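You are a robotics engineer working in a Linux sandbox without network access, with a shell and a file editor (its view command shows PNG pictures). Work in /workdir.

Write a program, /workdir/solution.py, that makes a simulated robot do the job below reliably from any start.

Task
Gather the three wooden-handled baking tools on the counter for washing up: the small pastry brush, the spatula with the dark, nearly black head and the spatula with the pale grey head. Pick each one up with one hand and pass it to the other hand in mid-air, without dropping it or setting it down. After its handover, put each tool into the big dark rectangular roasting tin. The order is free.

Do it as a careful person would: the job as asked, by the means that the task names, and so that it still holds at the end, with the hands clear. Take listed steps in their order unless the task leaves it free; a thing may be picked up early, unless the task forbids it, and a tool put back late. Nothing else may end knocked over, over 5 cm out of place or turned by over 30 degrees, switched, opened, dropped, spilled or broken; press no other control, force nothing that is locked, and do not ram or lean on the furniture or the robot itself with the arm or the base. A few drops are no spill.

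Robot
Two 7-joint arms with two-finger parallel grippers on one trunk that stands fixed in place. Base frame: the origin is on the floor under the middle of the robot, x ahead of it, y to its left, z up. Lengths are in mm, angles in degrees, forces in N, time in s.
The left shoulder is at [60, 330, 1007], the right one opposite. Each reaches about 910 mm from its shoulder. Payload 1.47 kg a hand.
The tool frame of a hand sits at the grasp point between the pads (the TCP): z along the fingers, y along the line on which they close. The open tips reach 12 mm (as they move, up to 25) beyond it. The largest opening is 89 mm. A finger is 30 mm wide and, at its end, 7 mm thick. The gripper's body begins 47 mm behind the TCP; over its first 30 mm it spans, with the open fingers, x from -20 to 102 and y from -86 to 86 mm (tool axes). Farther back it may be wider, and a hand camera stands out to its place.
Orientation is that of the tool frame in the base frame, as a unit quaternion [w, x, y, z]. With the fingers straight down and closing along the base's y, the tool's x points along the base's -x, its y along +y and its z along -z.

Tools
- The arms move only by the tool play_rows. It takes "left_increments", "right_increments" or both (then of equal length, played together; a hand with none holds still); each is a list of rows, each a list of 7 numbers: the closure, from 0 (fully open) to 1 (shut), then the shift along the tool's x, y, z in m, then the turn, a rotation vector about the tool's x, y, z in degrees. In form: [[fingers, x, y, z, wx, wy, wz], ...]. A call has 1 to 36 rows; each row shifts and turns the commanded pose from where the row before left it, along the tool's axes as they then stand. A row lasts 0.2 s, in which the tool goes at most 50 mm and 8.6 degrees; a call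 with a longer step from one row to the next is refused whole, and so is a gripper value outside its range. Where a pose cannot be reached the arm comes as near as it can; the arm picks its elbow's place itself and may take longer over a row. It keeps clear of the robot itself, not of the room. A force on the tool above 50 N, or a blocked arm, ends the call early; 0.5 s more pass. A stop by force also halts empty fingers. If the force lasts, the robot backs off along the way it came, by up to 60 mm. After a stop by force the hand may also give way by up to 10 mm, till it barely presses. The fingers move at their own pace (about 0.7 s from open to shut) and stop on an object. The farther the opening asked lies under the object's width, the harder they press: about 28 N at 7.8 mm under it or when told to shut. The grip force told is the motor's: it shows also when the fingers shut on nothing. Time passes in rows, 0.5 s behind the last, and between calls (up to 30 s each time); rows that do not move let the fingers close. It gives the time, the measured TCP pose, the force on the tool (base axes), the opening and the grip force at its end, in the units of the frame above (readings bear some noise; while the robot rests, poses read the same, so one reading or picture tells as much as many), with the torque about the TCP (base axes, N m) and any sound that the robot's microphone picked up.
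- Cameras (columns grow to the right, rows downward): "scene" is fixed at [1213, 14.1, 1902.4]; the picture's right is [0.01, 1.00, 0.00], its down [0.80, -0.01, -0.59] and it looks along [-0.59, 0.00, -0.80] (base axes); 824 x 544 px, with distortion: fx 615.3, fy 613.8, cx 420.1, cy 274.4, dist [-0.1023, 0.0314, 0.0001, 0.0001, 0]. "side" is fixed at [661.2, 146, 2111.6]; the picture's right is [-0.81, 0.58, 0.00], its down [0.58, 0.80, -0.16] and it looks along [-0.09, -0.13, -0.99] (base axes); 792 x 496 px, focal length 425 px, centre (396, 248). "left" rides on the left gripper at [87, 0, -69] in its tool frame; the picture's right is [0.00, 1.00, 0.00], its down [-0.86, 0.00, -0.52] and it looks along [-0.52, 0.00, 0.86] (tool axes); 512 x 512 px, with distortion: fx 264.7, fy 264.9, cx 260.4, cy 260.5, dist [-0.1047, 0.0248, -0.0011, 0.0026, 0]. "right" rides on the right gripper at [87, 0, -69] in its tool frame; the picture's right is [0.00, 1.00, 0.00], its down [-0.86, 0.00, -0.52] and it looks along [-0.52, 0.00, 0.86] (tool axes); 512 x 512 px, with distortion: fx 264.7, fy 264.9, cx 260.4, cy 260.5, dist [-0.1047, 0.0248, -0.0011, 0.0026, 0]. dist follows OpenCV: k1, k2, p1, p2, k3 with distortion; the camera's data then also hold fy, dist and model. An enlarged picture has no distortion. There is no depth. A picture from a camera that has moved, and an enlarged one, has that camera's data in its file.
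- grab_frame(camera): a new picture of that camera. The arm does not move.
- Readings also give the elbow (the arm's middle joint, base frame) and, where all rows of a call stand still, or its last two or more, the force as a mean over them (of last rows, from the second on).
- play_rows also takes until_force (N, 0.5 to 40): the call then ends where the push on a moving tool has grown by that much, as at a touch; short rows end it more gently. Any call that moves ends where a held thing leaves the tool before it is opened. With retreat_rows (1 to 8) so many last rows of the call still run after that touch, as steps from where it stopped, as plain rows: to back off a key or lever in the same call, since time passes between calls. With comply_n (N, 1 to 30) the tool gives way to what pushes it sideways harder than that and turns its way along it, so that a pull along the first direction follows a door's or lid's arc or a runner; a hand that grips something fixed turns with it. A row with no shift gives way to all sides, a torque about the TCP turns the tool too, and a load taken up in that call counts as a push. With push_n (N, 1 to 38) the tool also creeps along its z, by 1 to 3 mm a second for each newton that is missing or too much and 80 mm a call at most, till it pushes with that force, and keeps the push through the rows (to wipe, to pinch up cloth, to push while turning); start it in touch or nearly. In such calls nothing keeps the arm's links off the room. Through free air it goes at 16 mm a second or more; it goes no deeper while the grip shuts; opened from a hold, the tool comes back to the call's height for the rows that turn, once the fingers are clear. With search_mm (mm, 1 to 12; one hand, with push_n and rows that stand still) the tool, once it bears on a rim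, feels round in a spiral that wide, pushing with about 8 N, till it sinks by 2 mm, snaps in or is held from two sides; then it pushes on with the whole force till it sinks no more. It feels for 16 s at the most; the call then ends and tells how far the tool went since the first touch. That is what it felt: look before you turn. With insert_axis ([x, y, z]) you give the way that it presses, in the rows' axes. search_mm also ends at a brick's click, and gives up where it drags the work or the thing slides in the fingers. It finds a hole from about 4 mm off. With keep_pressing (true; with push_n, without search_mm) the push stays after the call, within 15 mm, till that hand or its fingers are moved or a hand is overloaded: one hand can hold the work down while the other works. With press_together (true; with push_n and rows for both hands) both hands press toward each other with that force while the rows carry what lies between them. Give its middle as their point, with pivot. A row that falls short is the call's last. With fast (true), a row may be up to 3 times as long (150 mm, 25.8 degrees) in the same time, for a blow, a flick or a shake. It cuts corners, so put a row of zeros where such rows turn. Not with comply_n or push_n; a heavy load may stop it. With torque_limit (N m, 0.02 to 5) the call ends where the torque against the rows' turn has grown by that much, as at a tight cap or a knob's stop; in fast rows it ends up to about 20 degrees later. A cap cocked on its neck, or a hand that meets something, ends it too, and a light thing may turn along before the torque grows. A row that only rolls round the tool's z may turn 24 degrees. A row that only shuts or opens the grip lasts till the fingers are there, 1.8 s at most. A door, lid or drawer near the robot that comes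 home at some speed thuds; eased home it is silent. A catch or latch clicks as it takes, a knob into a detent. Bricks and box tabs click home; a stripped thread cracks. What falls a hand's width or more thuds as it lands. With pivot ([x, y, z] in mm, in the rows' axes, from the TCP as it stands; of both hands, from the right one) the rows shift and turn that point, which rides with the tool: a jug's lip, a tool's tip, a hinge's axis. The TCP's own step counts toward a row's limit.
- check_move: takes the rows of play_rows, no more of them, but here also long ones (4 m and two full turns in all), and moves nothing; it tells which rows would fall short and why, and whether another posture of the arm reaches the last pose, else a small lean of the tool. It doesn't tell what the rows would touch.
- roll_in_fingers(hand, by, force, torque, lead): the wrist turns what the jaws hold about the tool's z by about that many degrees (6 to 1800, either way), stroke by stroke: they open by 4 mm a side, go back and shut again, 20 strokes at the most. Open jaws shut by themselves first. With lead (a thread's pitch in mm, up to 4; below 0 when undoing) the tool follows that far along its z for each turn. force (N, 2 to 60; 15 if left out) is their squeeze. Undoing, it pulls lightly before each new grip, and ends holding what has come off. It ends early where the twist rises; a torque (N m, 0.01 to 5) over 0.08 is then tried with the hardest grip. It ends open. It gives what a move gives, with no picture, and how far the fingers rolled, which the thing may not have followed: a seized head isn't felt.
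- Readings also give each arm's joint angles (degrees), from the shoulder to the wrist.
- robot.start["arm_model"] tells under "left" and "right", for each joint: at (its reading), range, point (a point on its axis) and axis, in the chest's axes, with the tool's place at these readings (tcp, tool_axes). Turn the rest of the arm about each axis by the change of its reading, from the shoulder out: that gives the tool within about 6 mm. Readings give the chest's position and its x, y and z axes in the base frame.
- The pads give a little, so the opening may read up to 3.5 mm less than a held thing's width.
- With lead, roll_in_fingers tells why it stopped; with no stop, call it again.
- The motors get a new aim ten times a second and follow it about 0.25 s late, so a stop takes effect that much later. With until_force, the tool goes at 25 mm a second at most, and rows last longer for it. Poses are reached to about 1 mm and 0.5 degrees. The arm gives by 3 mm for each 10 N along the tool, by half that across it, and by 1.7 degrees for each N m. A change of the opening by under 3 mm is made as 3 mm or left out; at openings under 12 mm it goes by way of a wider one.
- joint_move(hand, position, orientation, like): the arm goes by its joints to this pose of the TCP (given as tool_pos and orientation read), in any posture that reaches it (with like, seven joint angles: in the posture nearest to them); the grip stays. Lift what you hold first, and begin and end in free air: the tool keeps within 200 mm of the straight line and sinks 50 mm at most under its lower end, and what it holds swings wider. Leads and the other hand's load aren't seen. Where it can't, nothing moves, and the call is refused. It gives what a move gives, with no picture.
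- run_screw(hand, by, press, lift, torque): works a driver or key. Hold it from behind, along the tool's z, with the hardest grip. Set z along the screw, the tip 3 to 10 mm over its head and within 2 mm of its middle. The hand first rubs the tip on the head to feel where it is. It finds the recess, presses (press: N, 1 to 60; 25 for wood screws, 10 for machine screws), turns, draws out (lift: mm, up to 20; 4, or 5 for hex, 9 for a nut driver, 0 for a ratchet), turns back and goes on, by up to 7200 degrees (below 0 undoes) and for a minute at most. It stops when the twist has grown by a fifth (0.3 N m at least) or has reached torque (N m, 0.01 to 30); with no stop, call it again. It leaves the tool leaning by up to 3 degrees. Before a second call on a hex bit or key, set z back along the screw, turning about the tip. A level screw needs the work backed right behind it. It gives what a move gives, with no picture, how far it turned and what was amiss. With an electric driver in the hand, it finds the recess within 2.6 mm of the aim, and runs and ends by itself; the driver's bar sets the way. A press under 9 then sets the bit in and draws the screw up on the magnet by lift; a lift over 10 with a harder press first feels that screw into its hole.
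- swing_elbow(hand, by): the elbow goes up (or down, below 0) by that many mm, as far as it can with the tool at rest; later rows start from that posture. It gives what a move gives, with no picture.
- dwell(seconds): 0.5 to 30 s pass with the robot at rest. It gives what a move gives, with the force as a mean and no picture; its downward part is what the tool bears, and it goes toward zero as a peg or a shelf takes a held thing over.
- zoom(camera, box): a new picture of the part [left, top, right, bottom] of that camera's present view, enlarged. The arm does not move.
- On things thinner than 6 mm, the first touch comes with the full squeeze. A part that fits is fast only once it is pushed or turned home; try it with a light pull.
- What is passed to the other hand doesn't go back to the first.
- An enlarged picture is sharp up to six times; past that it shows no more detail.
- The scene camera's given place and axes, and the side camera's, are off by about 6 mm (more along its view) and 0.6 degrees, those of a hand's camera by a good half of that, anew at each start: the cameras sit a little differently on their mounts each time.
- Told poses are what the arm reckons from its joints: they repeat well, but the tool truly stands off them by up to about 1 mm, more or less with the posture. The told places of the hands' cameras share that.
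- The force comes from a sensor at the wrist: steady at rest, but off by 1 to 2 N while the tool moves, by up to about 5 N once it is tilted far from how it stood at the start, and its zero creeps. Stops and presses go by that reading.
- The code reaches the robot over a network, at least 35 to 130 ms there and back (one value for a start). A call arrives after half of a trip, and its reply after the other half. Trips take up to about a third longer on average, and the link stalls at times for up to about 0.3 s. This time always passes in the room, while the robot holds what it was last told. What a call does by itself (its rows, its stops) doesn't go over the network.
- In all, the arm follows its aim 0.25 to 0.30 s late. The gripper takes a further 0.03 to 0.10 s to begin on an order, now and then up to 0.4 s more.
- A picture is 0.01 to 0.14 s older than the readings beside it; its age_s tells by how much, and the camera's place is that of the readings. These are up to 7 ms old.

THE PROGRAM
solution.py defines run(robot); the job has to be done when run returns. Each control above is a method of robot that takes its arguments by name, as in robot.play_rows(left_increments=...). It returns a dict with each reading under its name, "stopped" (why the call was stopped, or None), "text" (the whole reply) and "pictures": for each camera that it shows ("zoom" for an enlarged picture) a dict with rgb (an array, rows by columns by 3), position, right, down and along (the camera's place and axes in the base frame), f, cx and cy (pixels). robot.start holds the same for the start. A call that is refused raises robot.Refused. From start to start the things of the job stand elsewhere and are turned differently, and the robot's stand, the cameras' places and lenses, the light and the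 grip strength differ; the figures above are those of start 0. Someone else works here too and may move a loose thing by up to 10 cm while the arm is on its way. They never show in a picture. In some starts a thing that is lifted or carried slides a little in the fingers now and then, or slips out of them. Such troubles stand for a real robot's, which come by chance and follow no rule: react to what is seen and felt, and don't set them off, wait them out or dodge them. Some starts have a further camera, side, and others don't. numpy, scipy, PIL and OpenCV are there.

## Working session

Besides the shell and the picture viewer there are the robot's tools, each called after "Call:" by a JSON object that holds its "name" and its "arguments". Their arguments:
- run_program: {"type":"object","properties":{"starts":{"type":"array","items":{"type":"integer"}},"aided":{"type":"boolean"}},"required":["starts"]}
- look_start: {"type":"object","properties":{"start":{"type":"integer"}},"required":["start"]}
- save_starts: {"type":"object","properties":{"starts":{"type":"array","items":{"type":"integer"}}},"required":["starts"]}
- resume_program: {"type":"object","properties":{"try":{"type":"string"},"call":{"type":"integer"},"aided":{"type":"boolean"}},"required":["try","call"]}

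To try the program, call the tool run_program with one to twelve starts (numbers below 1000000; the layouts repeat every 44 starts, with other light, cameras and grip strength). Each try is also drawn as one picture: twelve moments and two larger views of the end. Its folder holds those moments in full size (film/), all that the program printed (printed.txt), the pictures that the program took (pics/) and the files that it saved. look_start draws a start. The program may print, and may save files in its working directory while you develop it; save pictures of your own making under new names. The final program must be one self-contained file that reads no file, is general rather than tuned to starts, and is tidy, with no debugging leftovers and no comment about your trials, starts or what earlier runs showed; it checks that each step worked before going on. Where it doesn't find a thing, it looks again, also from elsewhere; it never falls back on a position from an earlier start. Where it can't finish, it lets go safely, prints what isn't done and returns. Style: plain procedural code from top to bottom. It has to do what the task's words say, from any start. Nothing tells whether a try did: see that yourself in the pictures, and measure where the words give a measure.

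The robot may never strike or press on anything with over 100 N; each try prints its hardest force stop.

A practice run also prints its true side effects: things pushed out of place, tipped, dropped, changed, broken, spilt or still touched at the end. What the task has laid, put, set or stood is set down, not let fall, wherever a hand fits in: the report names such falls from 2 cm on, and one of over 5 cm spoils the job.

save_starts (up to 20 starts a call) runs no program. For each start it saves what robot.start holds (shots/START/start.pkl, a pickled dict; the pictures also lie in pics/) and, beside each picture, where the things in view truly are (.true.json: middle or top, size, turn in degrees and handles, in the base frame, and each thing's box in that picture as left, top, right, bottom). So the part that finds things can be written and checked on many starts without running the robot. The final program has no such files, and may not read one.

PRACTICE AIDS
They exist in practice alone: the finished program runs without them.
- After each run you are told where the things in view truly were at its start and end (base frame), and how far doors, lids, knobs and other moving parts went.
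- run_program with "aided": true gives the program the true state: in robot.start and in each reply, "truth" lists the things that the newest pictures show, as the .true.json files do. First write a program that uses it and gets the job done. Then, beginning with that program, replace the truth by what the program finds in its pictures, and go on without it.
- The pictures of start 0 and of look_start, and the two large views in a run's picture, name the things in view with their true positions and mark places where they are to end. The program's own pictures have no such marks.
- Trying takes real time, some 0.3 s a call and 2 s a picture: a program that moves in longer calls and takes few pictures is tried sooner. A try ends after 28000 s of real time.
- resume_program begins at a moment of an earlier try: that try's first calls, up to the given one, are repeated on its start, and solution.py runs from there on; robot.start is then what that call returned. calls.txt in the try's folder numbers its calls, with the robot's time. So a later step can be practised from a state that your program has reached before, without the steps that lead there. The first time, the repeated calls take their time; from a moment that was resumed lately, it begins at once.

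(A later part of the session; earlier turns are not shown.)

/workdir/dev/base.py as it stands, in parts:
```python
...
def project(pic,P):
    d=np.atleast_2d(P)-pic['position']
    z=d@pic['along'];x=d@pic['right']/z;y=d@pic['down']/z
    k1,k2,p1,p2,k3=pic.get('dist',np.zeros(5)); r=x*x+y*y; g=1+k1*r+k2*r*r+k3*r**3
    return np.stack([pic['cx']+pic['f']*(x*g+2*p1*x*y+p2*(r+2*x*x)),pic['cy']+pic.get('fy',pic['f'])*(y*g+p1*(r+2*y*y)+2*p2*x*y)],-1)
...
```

```bash
cd /workdir; d=$(ls -d runs/* | tail -1); ls $d/pics/*.png; grep -v -E "^(left_|right_|chest)" $d/printed.txt | sed -E "s/'size': \[[^]]*\], //g; s/\{'name': '(turkey|paper|cutlery|pastry)[^}]*\},? ?//g" | cut -c1-330
```

```text
runs/004_start0/pics/000_left.png
runs/004_start0/pics/000_right.png
runs/004_start0/pics/000_scene.png
runs/004_start0/pics/000_side.png
runs/004_start0/pics/037_right.png
runs/004_start0/pics/041_right.png
runs/004_start0/pics/043_right.png
runs/004_start0/pics/045_right.png
runs/004_start0/pics/051_left.png
runs/004_start0/pics/054_left.png
runs/004_start0/pics/058_left.png
runs/004_start0/pics/061_left.png
runs/004_start0/pics/064_left.png
runs/004_start0/pics/066_right.png
runs/004_start0/pics/068_right.png
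runs/004_start0/pics/075_right.png
runs/004_start0/pics/076_left.png
runs/004_start0/pics/077_scene.png
runs/004_start0/pics/081_right.png
runs/004_start0/pics/083_left.png
runs/004_start0/pics/085_right.png
runs/004_start0/pics/089_right.png
runs/004_start0/pics/093_right.png
like [ 7.8  6.9  0.  95.  -0.  78.1  7.8] 0.0
jm t 3.8 left [570.5, 260.5, 1049.7] [0.0, 1.0, 0.002, -0.002] F [-0.1, 0.0, -0.2] T [0.0, -0.02, 0.01] w 88.8 0.0 q [8.8, 7.2, -1.1, 94.6, 0.2, 78.3, 7.9] el [147.9, 318.0, 1291.1] STOP None
t: 3.8
like [  3.9  -1.3   0.   79.6  -0.  101.7   3.9] 0.0
jm t 7.3 right [500.0, -300.2, 1199.6] [-0.001, 1.0, 0.0, -0.002] F [-0.2, 0.0, -0.2] T [0.0, -0.03, 0.0] w 88.8 0.0 q [11.5, -1.2, -7.5, 79.5, -0.1, 101.9, 4.0] el [106.0, -328.1, 1301.0] STOP None
c=0 t 9.4 left [570.2, 260.1, 947.8] [0.0, 1.0, -0.003, 0.001] F [0.2, -0.1, -0.3] T [0.0, 0.02, 0.0] w 88.8 0.1 q [8.7, 9.5, -0.9, 108.6, 0.1, 61.8, 7.4] el [159.0, 316.0, 1286.9] STOP None
touch t 11.5 left [570.3, 260.2, 941.0] [-0.001, 1.0, -0.003, 0.001] F [0.2, 0.0, 0.3] T [0.01, 0.04, 0.0] w 88.8 0.0 q [8.7, 9.9, -0.9, 109.2, 0.1, 60.8, 7.4] el [161.1, 314.9, 1286.9] STOP stopped in row 8 (left hand): the force on the tool changed by as much as was asked; the commanded pose now lies on the row's line, as far 
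t: 11.5
left joints allow a turn about the tool's z of: [180.0, -170.0]
stopped in row 8 (left hand): the force on the tool changed by as much as was asked; the commanded pose now lies on the row's line, as far along as the tool got
c=0.3 t 14.7 left [570.1, 259.2, 948.7] [-0.001, 1.0, 0.002, 0.001] F [0.0, 0.1, 0.0] T [-0.02, -0.01, 0.0] w 62.0 0.1 q [8.8, 9.4, -0.9, 108.5, 0.1, 62.0, 8.0] el [159.1, 316.0, 1287.1] STOP None
touch t 17.5 left [569.9, 260.1, 935.9] [0.004, 1.0, 0.002, -0.003] F [0.3, 0.2, 0.5] T [-0.02, 0.02, 0.0] w 62.0 0.1 q [8.5, 10.3, -0.9, 109.4, 0.7, 60.6, 7.5] el [162.8, 315.2, 1285.9] STOP stopped in row 11 (left hand): the force on the tool changed by as much as was asked; the commanded pose now lies on the row's line, as fa
c=0.5 t 20.0 left [570.2, 259.3, 948.8] [-0.001, 1.0, 0.002, -0.003] F [-0.1, -0.2, 0.1] T [0.03, -0.01, 0.0] w 44.0 0.0 q [8.7, 9.7, -0.9, 108.1, 0.1, 62.5, 8.0] el [160.0, 315.0, 1287.0] STOP None
touch t 22.4 left [570.1, 259.6, 938.8] [-0.001, 1.0, 0.002, 0.001] F [0.0, 0.1, 0.6] T [-0.03, 0.03, 0.0] w 44.0 0.0 q [8.7, 9.9, -0.8, 109.6, 0.1, 60.4, 8.0] el [161.0, 315.0, 1287.0] STOP stopped in row 9 (left hand): the force on the tool changed by as much as was asked; the commanded pose now lies on the row's line, as far 
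c=0.65 t 24.9 left [570.0, 259.6, 949.4] [0.003, 1.0, 0.002, -0.002] F [0.2, 0.1, 0.3] T [-0.02, 0.03, 0.0] w 30.8 0.1 q [8.5, 9.6, -0.8, 108.1, 0.7, 62.6, 7.5] el [160.1, 316.1, 1286.9] STOP None
touch t 27.1 left [570.1, 259.7, 940.0] [0.003, 1.0, 0.002, -0.002] F [-0.6, 0.2, 0.6] T [-0.02, -0.05, 0.01] w 30.8 0.0 q [8.4, 10.2, -0.8, 109.0, 0.7, 61.2, 7.5] el [161.9, 316.0, 1285.9] STOP stopped in row 8 (left hand): the force on the tool changed by as much as was asked; the commanded pose now lies on the row's line, as 
c=0.8 t 29.6 left [570.2, 260.2, 948.4] [-0.001, 1.0, 0.002, -0.003] F [0.1, 0.1, 0.2] T [-0.02, 0.01, 0.0] w 18.0 0.0 q [8.6, 9.8, -0.8, 108.0, 0.1, 62.6, 7.9] el [159.7, 316.0, 1286.9] STOP None
touch t 31.7 left [570.1, 260.2, 940.4] [-0.001, 1.0, 0.002, -0.003] F [-0.5, 0.0, 0.6] T [0.0, -0.03, 0.0] w 18.0 0.0 q [8.6, 10.1, -0.8, 108.9, 0.1, 61.3, 7.9] el [162.1, 315.0, 1286.0] STOP stopped in row 8 (left hand): the force on the tool changed by as much as was asked; the commanded pose now lies on the row's line, as fa
c=1.0 t 34.8 left [570.2, 260.6, 948.4] [0.004, 1.0, 0.002, 0.002] F [-0.2, 0.2, 0.2] T [-0.03, -0.04, 0.0] w 0.0 22.8 q [8.4, 9.3, -0.8, 108.8, 0.6, 61.7, 7.5] el [158.0, 316.1, 1287.9] STOP None
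touch t 37.2 left [570.2, 260.6, 939.4] [-0.001, 1.0, 0.002, 0.0] F [-0.1, 0.0, 0.3] T [0.0, 0.02, 0.0] w 0.0 22.7 q [8.5, 9.9, -0.8, 109.5, 0.0, 60.6, 7.9] el [160.9, 315.9, 1287.0] STOP stopped in row 9 (left hand): the force on the tool changed by as much as was asked; the commanded pose now lies on the row's line, as far alo
 t 39.8 left [569.2, 258.9, 1099.6] [-0.003, 1.0, 0.003, 0.0] F [0.4, -0.2, -0.1] T [0.04, 0.05, 0.0] w 88.8 0.1 q [8.5, 7.8, -0.5, 85.8, -0.3, 86.5, 8.5] el [151.1, 316.9, 1290.1] STOP None
like [22.8 17.6  0.  64.1  0.  98.3 22.8] 0.0
jm t 41.2 left [560.3, 120.0, 1149.9] [-0.002, 1.0, 0.0, 0.0] F [0.2, 0.2, -0.2] T [-0.03, 0.02, -0.01] w 88.8 0.2 q [22.3, 17.6, 0.8, 64.1, -0.4, 98.4, 23.0] el [188.1, 277.2, 1270.0] STOP None
like [ -5.8 -25.2   0.  135.7  95.   76.8 -21.1] 0.0
jm t 43.9 right [479.8, -150.1, 1219.5] [0.697, -0.696, 0.123, -0.121] F [-0.9, 1.1, 1.0] T [-0.16, 0.04, -0.18] w 88.8 0.1 q [-4.6, -25.2, -1.0, 135.8, 94.9, 76.4, -21.1] el [-16.7, -325.0, 1293.9] STOP None
like [ 22.8  17.6   0.   64.1   0.   98.3 112.8] 0.0
jm t 46.6 left [560.5, 119.8, 1150.1] [-0.002, 0.706, 0.708, 0.001] F [0.1, 0.4, -0.6] T [-0.05, 0.01, 0.0] w 88.8 0.0 q [25.2, 18.0, -3.2, 63.5, 0.9, 98.7, 112.4] el [188.1, 273.0, 1270.0] STOP None
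c=0 t 47.4 left [560.4, 119.7, 1150.2] [-0.002, 0.707, 0.707, 0.001] F [-0.1, 0.3, -0.2] T [-0.04, -0.02, 0.0] w 88.8 0.1 q [25.2, 17.9, -3.2, 63.6, 0.8, 98.7, 112.3] el [188.1, 273.0, 1270.0] STOP None
c=0.6 t 48.7 left [560.4, 119.7, 1150.2] [-0.002, 0.707, 0.707, 0.001] F [0.0, 0.1, -0.4] T [-0.02, 0.0, 0.0] w 35.2 0.1 q [25.2, 17.9, -3.2, 63.6, 0.8, 98.7, 112.3] el [188.1, 273.0, 1270.0] STOP None
c=0.8 t 49.9 left [560.4, 119.7, 1150.2] [-0.002, 0.707, 0.707, 0.001] F [0.0, 0.2, -0.1] T [-0.02, 0.0, 0.0] w 17.2 0.1 q [25.2, 17.9, -3.2, 63.6, 0.8, 98.7, 112.3] el [188.1, 273.0, 1270.0] STOP None
like [  3.9  -1.3   0.   79.6  -0.  101.7   3.9] 0.0
jm t 52.6 right [500.4, -300.0, 1200.2] [-0.002, 1.0, 0.002, 0.001] F [0.2, 0.0, 0.0] T [0.0, 0.03, 0.01] w 88.8 0.1 q [0.8, -1.4, 2.9, 79.6, 0.3, 101.7, 3.6] el [105.1, -327.2, 1301.0] STOP None
like [ 24.9   3.8   0.  102.1  -0.   74.1 -58.1] 0.0
jm t 56.8 left [511.8, 120.0, 1029.6] [0.001, 0.749, -0.663, -0.001] F [0.0, 0.0, 0.1] T [-0.01, -0.02, 0.0] w 17.2 0.2 q [20.7, 3.9, 4.3, 102.0, -0.3, 74.2, -57.9] el [126.0, 301.0, 1295.8] STOP None
 t 58.2 left [512.2, 120.1, 1030.6] [0.001, 0.75, -0.662, -0.001] F [0.1, 0.3, 0.0] T [-0.05, 0.0, 0.0] w 35.2 0.2 q [20.8, 3.9, 4.3, 101.8, -0.3, 74.4, -57.8] el [126.0, 301.0, 1295.8] STOP None
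 t 59.5 left [512.6, 119.7, 947.5] [-0.002, 0.749, -0.662, 0.002] F [0.2, 0.0, -0.4] T [0.0, 0.02, 0.0] w 35.2 0.2 q [20.6, 6.3, 4.6, 112.7, -0.8, 60.7, -57.4] el [138.0, 296.0, 1292.0] STOP None
touch t 61.6 left [512.9, 119.6, 939.7] [-0.002, 0.749, -0.662, 0.002] F [-0.2, 0.2, 0.6] T [-0.02, -0.04, 0.0] w 35.2 0.0 q [20.6, 6.8, 4.6, 113.5, -0.9, 59.4, -57.3] el [139.9, 296.0, 1291.9] STOP stopped in row 8 (left hand): the force on the tool changed by as much as was asked; the commanded pose now lies on the row's line,
 t 62.5 left [512.3, 119.4, 943.0] [-0.003, 0.749, -0.662, 0.004] F [-0.1, 0.0, -0.2] T [0.0, -0.01, -0.01] w 35.2 0.0 q [20.6, 6.5, 4.6, 113.3, -0.8, 59.8, -57.4] el [138.0, 296.2, 1291.9] STOP None
closed t 63.8 left [512.5, 119.4, 942.8] [0.001, 0.749, -0.662, -0.001] F [0.0, 0.3, -0.1] T [-0.02, -0.01, 0.0] w 13.6 27.7 q [20.5, 6.9, 4.6, 112.7, -0.6, 60.4, -57.5] el [140.1, 296.0, 1292.0] STOP None
lifted t 65.5 left [511.8, 120.5, 1089.5] [-0.003, 0.749, -0.663, 0.003] F [-0.1, 0.1, -0.5] T [0.02, -0.02, 0.0] w 13.6 27.9 q [20.1, 3.6, 5.1, 92.7, -0.6, 83.2, -57.7] el [125.1, 301.0, 1296.1] STOP None
dwell t 67.1 left [511.8, 120.4, 1089.8] [-0.004, 0.749, -0.663, 0.003] F [-0.1, 0.0, -0.6] T [0.02, -0.02, 0.0] w 13.6 28.3 q [20.2, 3.6, 5.1, 92.7, -0.6, 83.2, -57.7] el [125.1, 301.0, 1296.1] STOP None
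[{'name': 'spatula', 'centre': [515.0, 88.0, 1069.0], 'yaw': -83.0, 'tilt': 7, 'foot_top_z': [1059.0, 1079.0]}, {'name': 'spatula', 'centre': [620.0, 366.0, 922.0], 'yaw': 42.0, 'tilt': 6, 'foot_top_z': [912.0, 932.0]}]
like [  2.9  15.4   0.  108.   91.6  87.6 -33.4] 0.0
jm t 69.8 left [579.8, 59.9, 1110.3] [0.708, 0.706, 0.002, 0.001] F [-0.6, -0.2, -1.1] T [-0.11, 0.02, 0.1] w 13.6 27.6 q [0.2, 15.3, 3.1, 108.2, 91.4, 86.8, -33.5] el [188.1, 326.9, 1276.0] STOP None
[{'name': 'spatula', 'centre': [611.0, 38.0, 1111.0], 'yaw': 0.0, 'tilt': 84, 'foot_top_z': [1084.0, 1138.0]}, {'name': 'spatula', 'centre': [620.0, 366.0, 922.0], 'yaw': 42.0, 'tilt': 6, 'foot_top_z': [912.0, 932.0]}]
like [13.3 13.6  0.  73.6 43.9 82.7 11.4] 0.0
jm t 71.6 right [580.2, -39.2, 1209.6] [-0.38, 0.925, 0.0, -0.001] F [-0.5, 0.7, 0.8] T [-0.15, -0.06, -0.02] w 88.8 0.2 q [12.7, 13.7, 0.8, 73.4, 43.4, 82.7, 11.8] el [176.9, -303.0, 1278.9] STOP None
like [  3.8  24.7   0.   95.2  91.9  86.7 -30. ] 0.0
jm t 73.5 right [630.1, -49.8, 1109.8] [-0.706, 0.708, 0.002, -0.002] F [-1.0, 0.9, 1.4] T [-0.23, -0.01, -0.14] w 88.8 0.1 q [2.5, 24.9, 1.6, 94.9, 91.2, 86.5, -29.8] el [230.8, -321.0, 1250.9] STOP None
36 every row is in reach
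40 every row is in reach
45 every row is in reach
50 every row is in reach
 t 75.7 right [630.3, 31.6, 1111.0] [-0.707, 0.708, -0.001, 0.0] F [-0.6, 0.6, 1.6] T [-0.24, -0.02, -0.09] w 52.8 0.0 q [8.8, 26.9, 5.3, 91.9, 94.5, 76.9, -29.4] el [236.1, -298.1, 1244.8] STOP None
t: 75.7
right joints allow a turn about the tool's z of: [200.0, -140.0]
closed t 78.0 left [579.9, 59.6, 1111.3] [0.708, 0.706, 0.0, 0.002] F [-0.6, -0.2, 3.1] T [-0.13, -0.12, 0.11] w 13.6 27.2 q [0.2, 15.3, 3.1, 108.1, 91.4, 86.9, -33.6] el [188.1, 326.9, 1276.0] STOP None
closed t 78.0 right [630.1, 32.0, 1110.5] [0.708, -0.706, 0.001, -0.001] F [-0.8, 0.7, 1.5] T [-0.33, -0.09, -0.1] w 13.2 28.1 q [8.7, 26.9, 5.4, 92.0, 94.7, 76.9, -29.7] el [237.2, -298.0, 1244.8] STOP None
open t 79.7 left [579.8, 59.7, 1111.4] [0.709, 0.705, -0.001, 0.004] F [-0.9, -0.1, -0.8] T [-0.13, 0.0, 0.15] w 52.8 0.0 q [0.2, 15.3, 3.1, 108.1, 91.4, 86.9, -33.8] el [188.1, 326.9, 1276.0] STOP None
open t 79.7 right [630.4, 31.9, 1111.3] [0.709, -0.705, 0.001, 0.0] F [-0.7, 0.6, 0.6] T [-0.17, -0.01, -0.1] w 13.2 27.9 q [8.7, 26.9, 5.4, 92.0, 94.8, 77.0, -29.6] el [235.9, -298.0, 1245.1] STOP None
 t 80.9 left [580.2, 159.7, 1109.3] [0.706, 0.708, 0.002, -0.005] F [-1.0, -0.3, -0.7] T [-0.13, -0.01, 0.16] w 52.8 0.1 q [-7.9, 16.7, -1.9, 106.1, 84.8, 98.5, -32.7] el [193.0, 350.0, 1273.2] STOP None
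like [  1.   19.3   0.   73.5  -0.   87.2 -13. ] 0.0
jm t 84.5 right [628.0, -319.9, 1079.3] [-0.001, 0.992, 0.123, -0.002] F [0.1, -0.1, -0.4] T [0.0, 0.01, 0.01] w 13.2 28.0 q [1.6, 19.5, -0.9, 73.3, 0.4, 87.5, -13.3] el [206.9, -326.9, 1266.0] STOP None
[{'name': 'spatula', 'centre': [609.0, -324.0, 1073.0], 'yaw': 14.0, 'tilt': 175, 'foot_top_z': [1063.0, 1083.0]}, {'name': 'spatula', 'centre': [620.0, 366.0, 922.0], 'yaw': 42.0, 'tilt': 6, 'foot_top_z': [912.0, 932.0]}]
 t 86.0 right [628.8, -320.0, 960.5] [0.0, 0.992, 0.123, 0.002] F [0.2, 0.1, -0.2] T [0.0, 0.03, 0.02] w 13.2 28.0 q [1.6, 19.2, -0.8, 93.3, 0.3, 67.3, -13.3] el [205.7, -327.0, 1266.1] STOP None
touch t 88.9 right [628.4, -320.0, 943.4] [0.0, 0.992, 0.123, 0.002] F [0.1, 0.0, 0.3] T [-0.02, 0.01, 0.01] w 13.2 27.5 q [1.6, 19.8, -0.7, 95.3, 0.3, 64.8, -13.3] el [208.9, -326.0, 1265.0] STOP stopped in row 11 (right hand): the force on the tool changed by as much as was asked; the commanded pose now lies on the row's line,
[{'name': 'spatula', 'centre': [610.0, -324.0, 937.0], 'yaw': 14.0, 'tilt': 175, 'foot_top_z': [928.0, 946.0]}, {'name': 'spatula', 'centre': [620.0, 366.0, 922.0], 'yaw': 42.0, 'tilt': 6, 'foot_top_z': [912.0, 932.0]}]
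open t 90.0 right [628.4, -320.0, 943.3] [0.0, 0.992, 0.123, 0.002] F [0.1, 0.1, 0.2] T [-0.03, 0.0, 0.01] w 26.8 0.0 q [1.6, 19.8, -0.7, 95.3, 0.3, 64.7, -13.3] el [208.9, -326.0, 1265.0] STOP None
t: 90.0
right joints allow a turn about the tool's z of: [200.0, -170.0]
 t 91.8 right [627.2, -320.1, 1100.3] [0.0, 0.993, 0.119, 0.001] F [-0.1, 0.1, 0.5] T [-0.02, -0.01, 0.0] w 26.8 0.1 q [1.5, 20.0, -0.7, 69.1, 0.3, 90.7, -12.7] el [210.0, -326.9, 1264.0] STOP None
[{'name': 'spatula', 'centre': [609.0, -324.0, 926.0], 'yaw': 14.0, 'tilt': 174, 'foot_top_z': [916.0, 936.0]}, {'name': 'spatula', 'centre': [620.0, 366.0, 922.0], 'yaw': 42.0, 'tilt': 6, 'foot_top_z': [912.0, 932.0]}]
```

```bash
cd /workdir; cat > dev/mont.py <<'E'
import cv2,numpy as np,sys
def mont(files,out,cols=4,size=(480,480)):
    ims=[]
    for f in files:
        im=cv2.imread(f) if isinstance(f,str) else f
        k=min(size[0]/im.shape[1],size[1]/im.shape[0])
        im=cv2.resize(im,None,fx=k,fy=k,interpolation=cv2.INTER_AREA)
        z=np.zeros((size[1],size[0],3),np.uint8); z[:im.shape[0],:im.shape[1]]=im[:size[1],:size[0]]
        if isinstance(f,str): cv2.putText(z,f.split('/')[-1][:-4],(5,18),0,.6,(0,255,255),2)
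        ims.append(z)
    while len(ims)%cols: ims.append(ims[0]*0)
    cv2.imwrite(out,np.vstack([np.hstack(ims[i:i+cols]) for i in range(0,len(ims),cols)]))
if __name__=='__main__':
    mont(sys.argv[4:],'/workdir/viz/a.png',int(sys.argv[1]),(int(sys.argv[2]),int(sys.argv[3])))
E
d=runs/004_start0/pics; python3 dev/mont.py 4 420 420 $d/0{37,41,43,45}_right.png $d/0{51,54,61,64}_left.png $d/0{66,68,75}_right.png $d/076_left.png $d/077_scene.png $d/0{81,85,93}_right.png
```

```text
(no output)
```

View /workdir/viz/a.png

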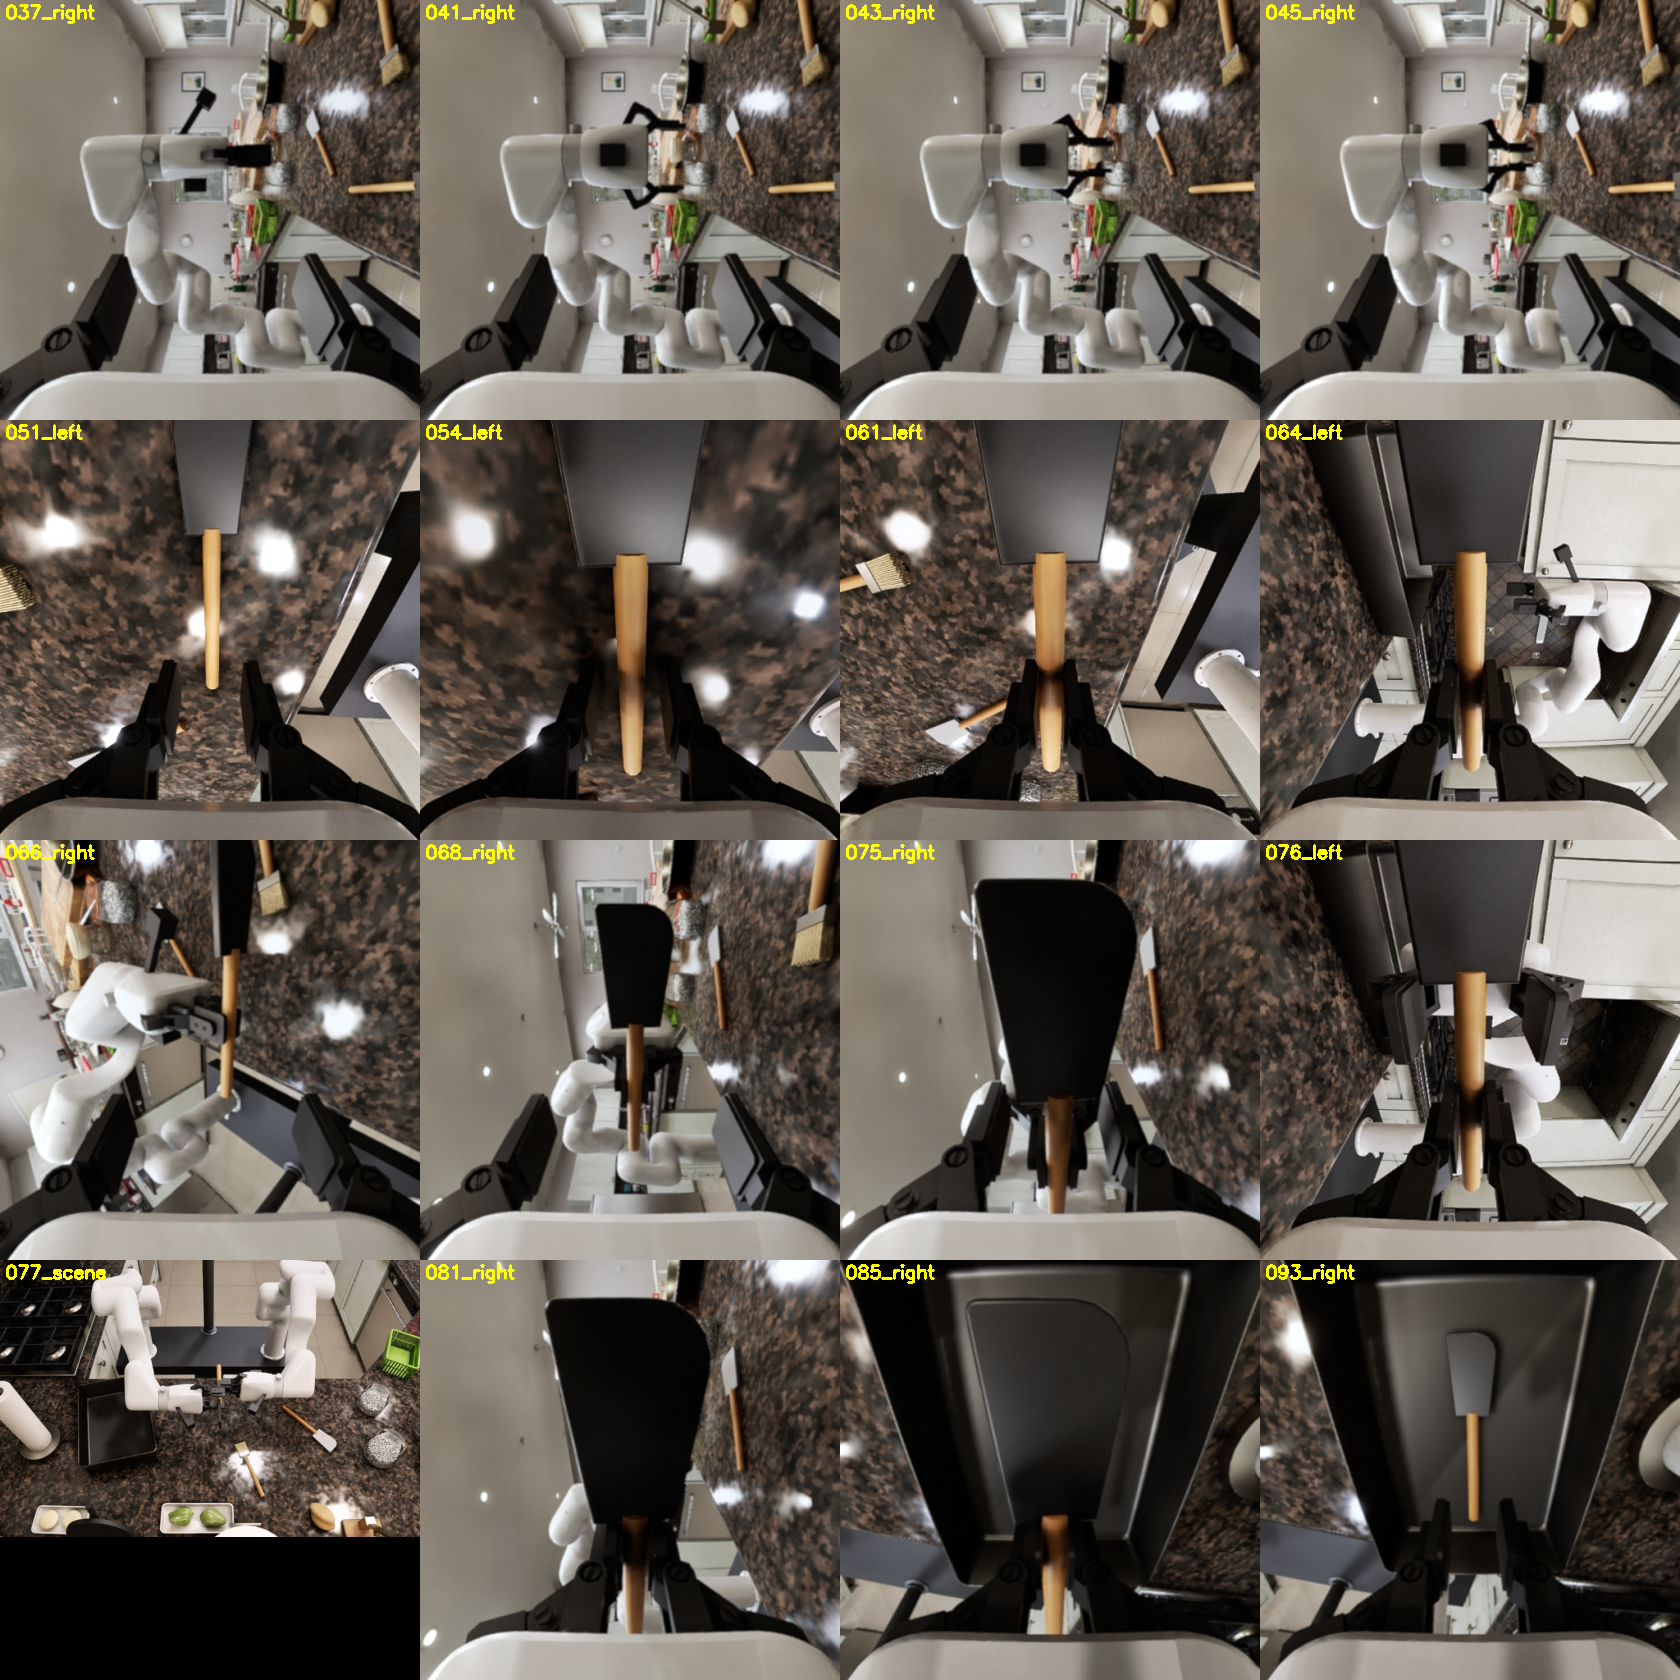

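```bash
cd /workdir; cat >> dev/base.py <<'E'
def loadpic(f):
    import json
    p={k:(np.array(v) if isinstance(v,list) else v) for k,v in json.load(open(f[:-4]+'.json')).items()}
    p['rgb']=cv2.imread(f)[:,:,::-1].copy(); return p
def ortho(pic,o,u,v,nu,nv):
    g=np.array(o)+np.arange(nv)[:,None,None]*np.array(v)+np.arange(nu)[None,:,None]*np.array(u)
    m=project(pic,g.reshape(-1,3)).reshape(nv,nu,2).astype(np.float32)
    return cv2.remap(pic['rgb'],m[...,0],m[...,1],cv2.INTER_CUBIC)
E
cd dev; python3 -c "
from base import *
ims=[]
for n in (37,41,43,45):
    p=loadpic(f'../runs/004_start0/pics/{n:03d}_right.png')
    im=ortho(p,[560-120,120,1150+200],[.5,0,0],[0,0,-.5],480,500)
    im=(255*(im/255)**.7).astype(np.uint8)
    for k in range(-100,101,20):
        cv2.line(im,(240+2*k,0),(240+2*k,500),(0,255,0) if k else (255,0,0),1); cv2.putText(im,str(k),(225+2*k,490),0,.35,(255,255,0))
    for k in range(-20,200,20):
        cv2.line(im,(0,400-2*k),(480,400-2*k),(0,255,0) if k else (255,0,0),1); cv2.putText(im,str(k),(2,398-2*k),0,.35,(255,255,0))
    ims.append(im)
cv2.imwrite('../viz/a.png',np.hstack(ims)[:,:,::-1])
"
```

```text
(no output)
```

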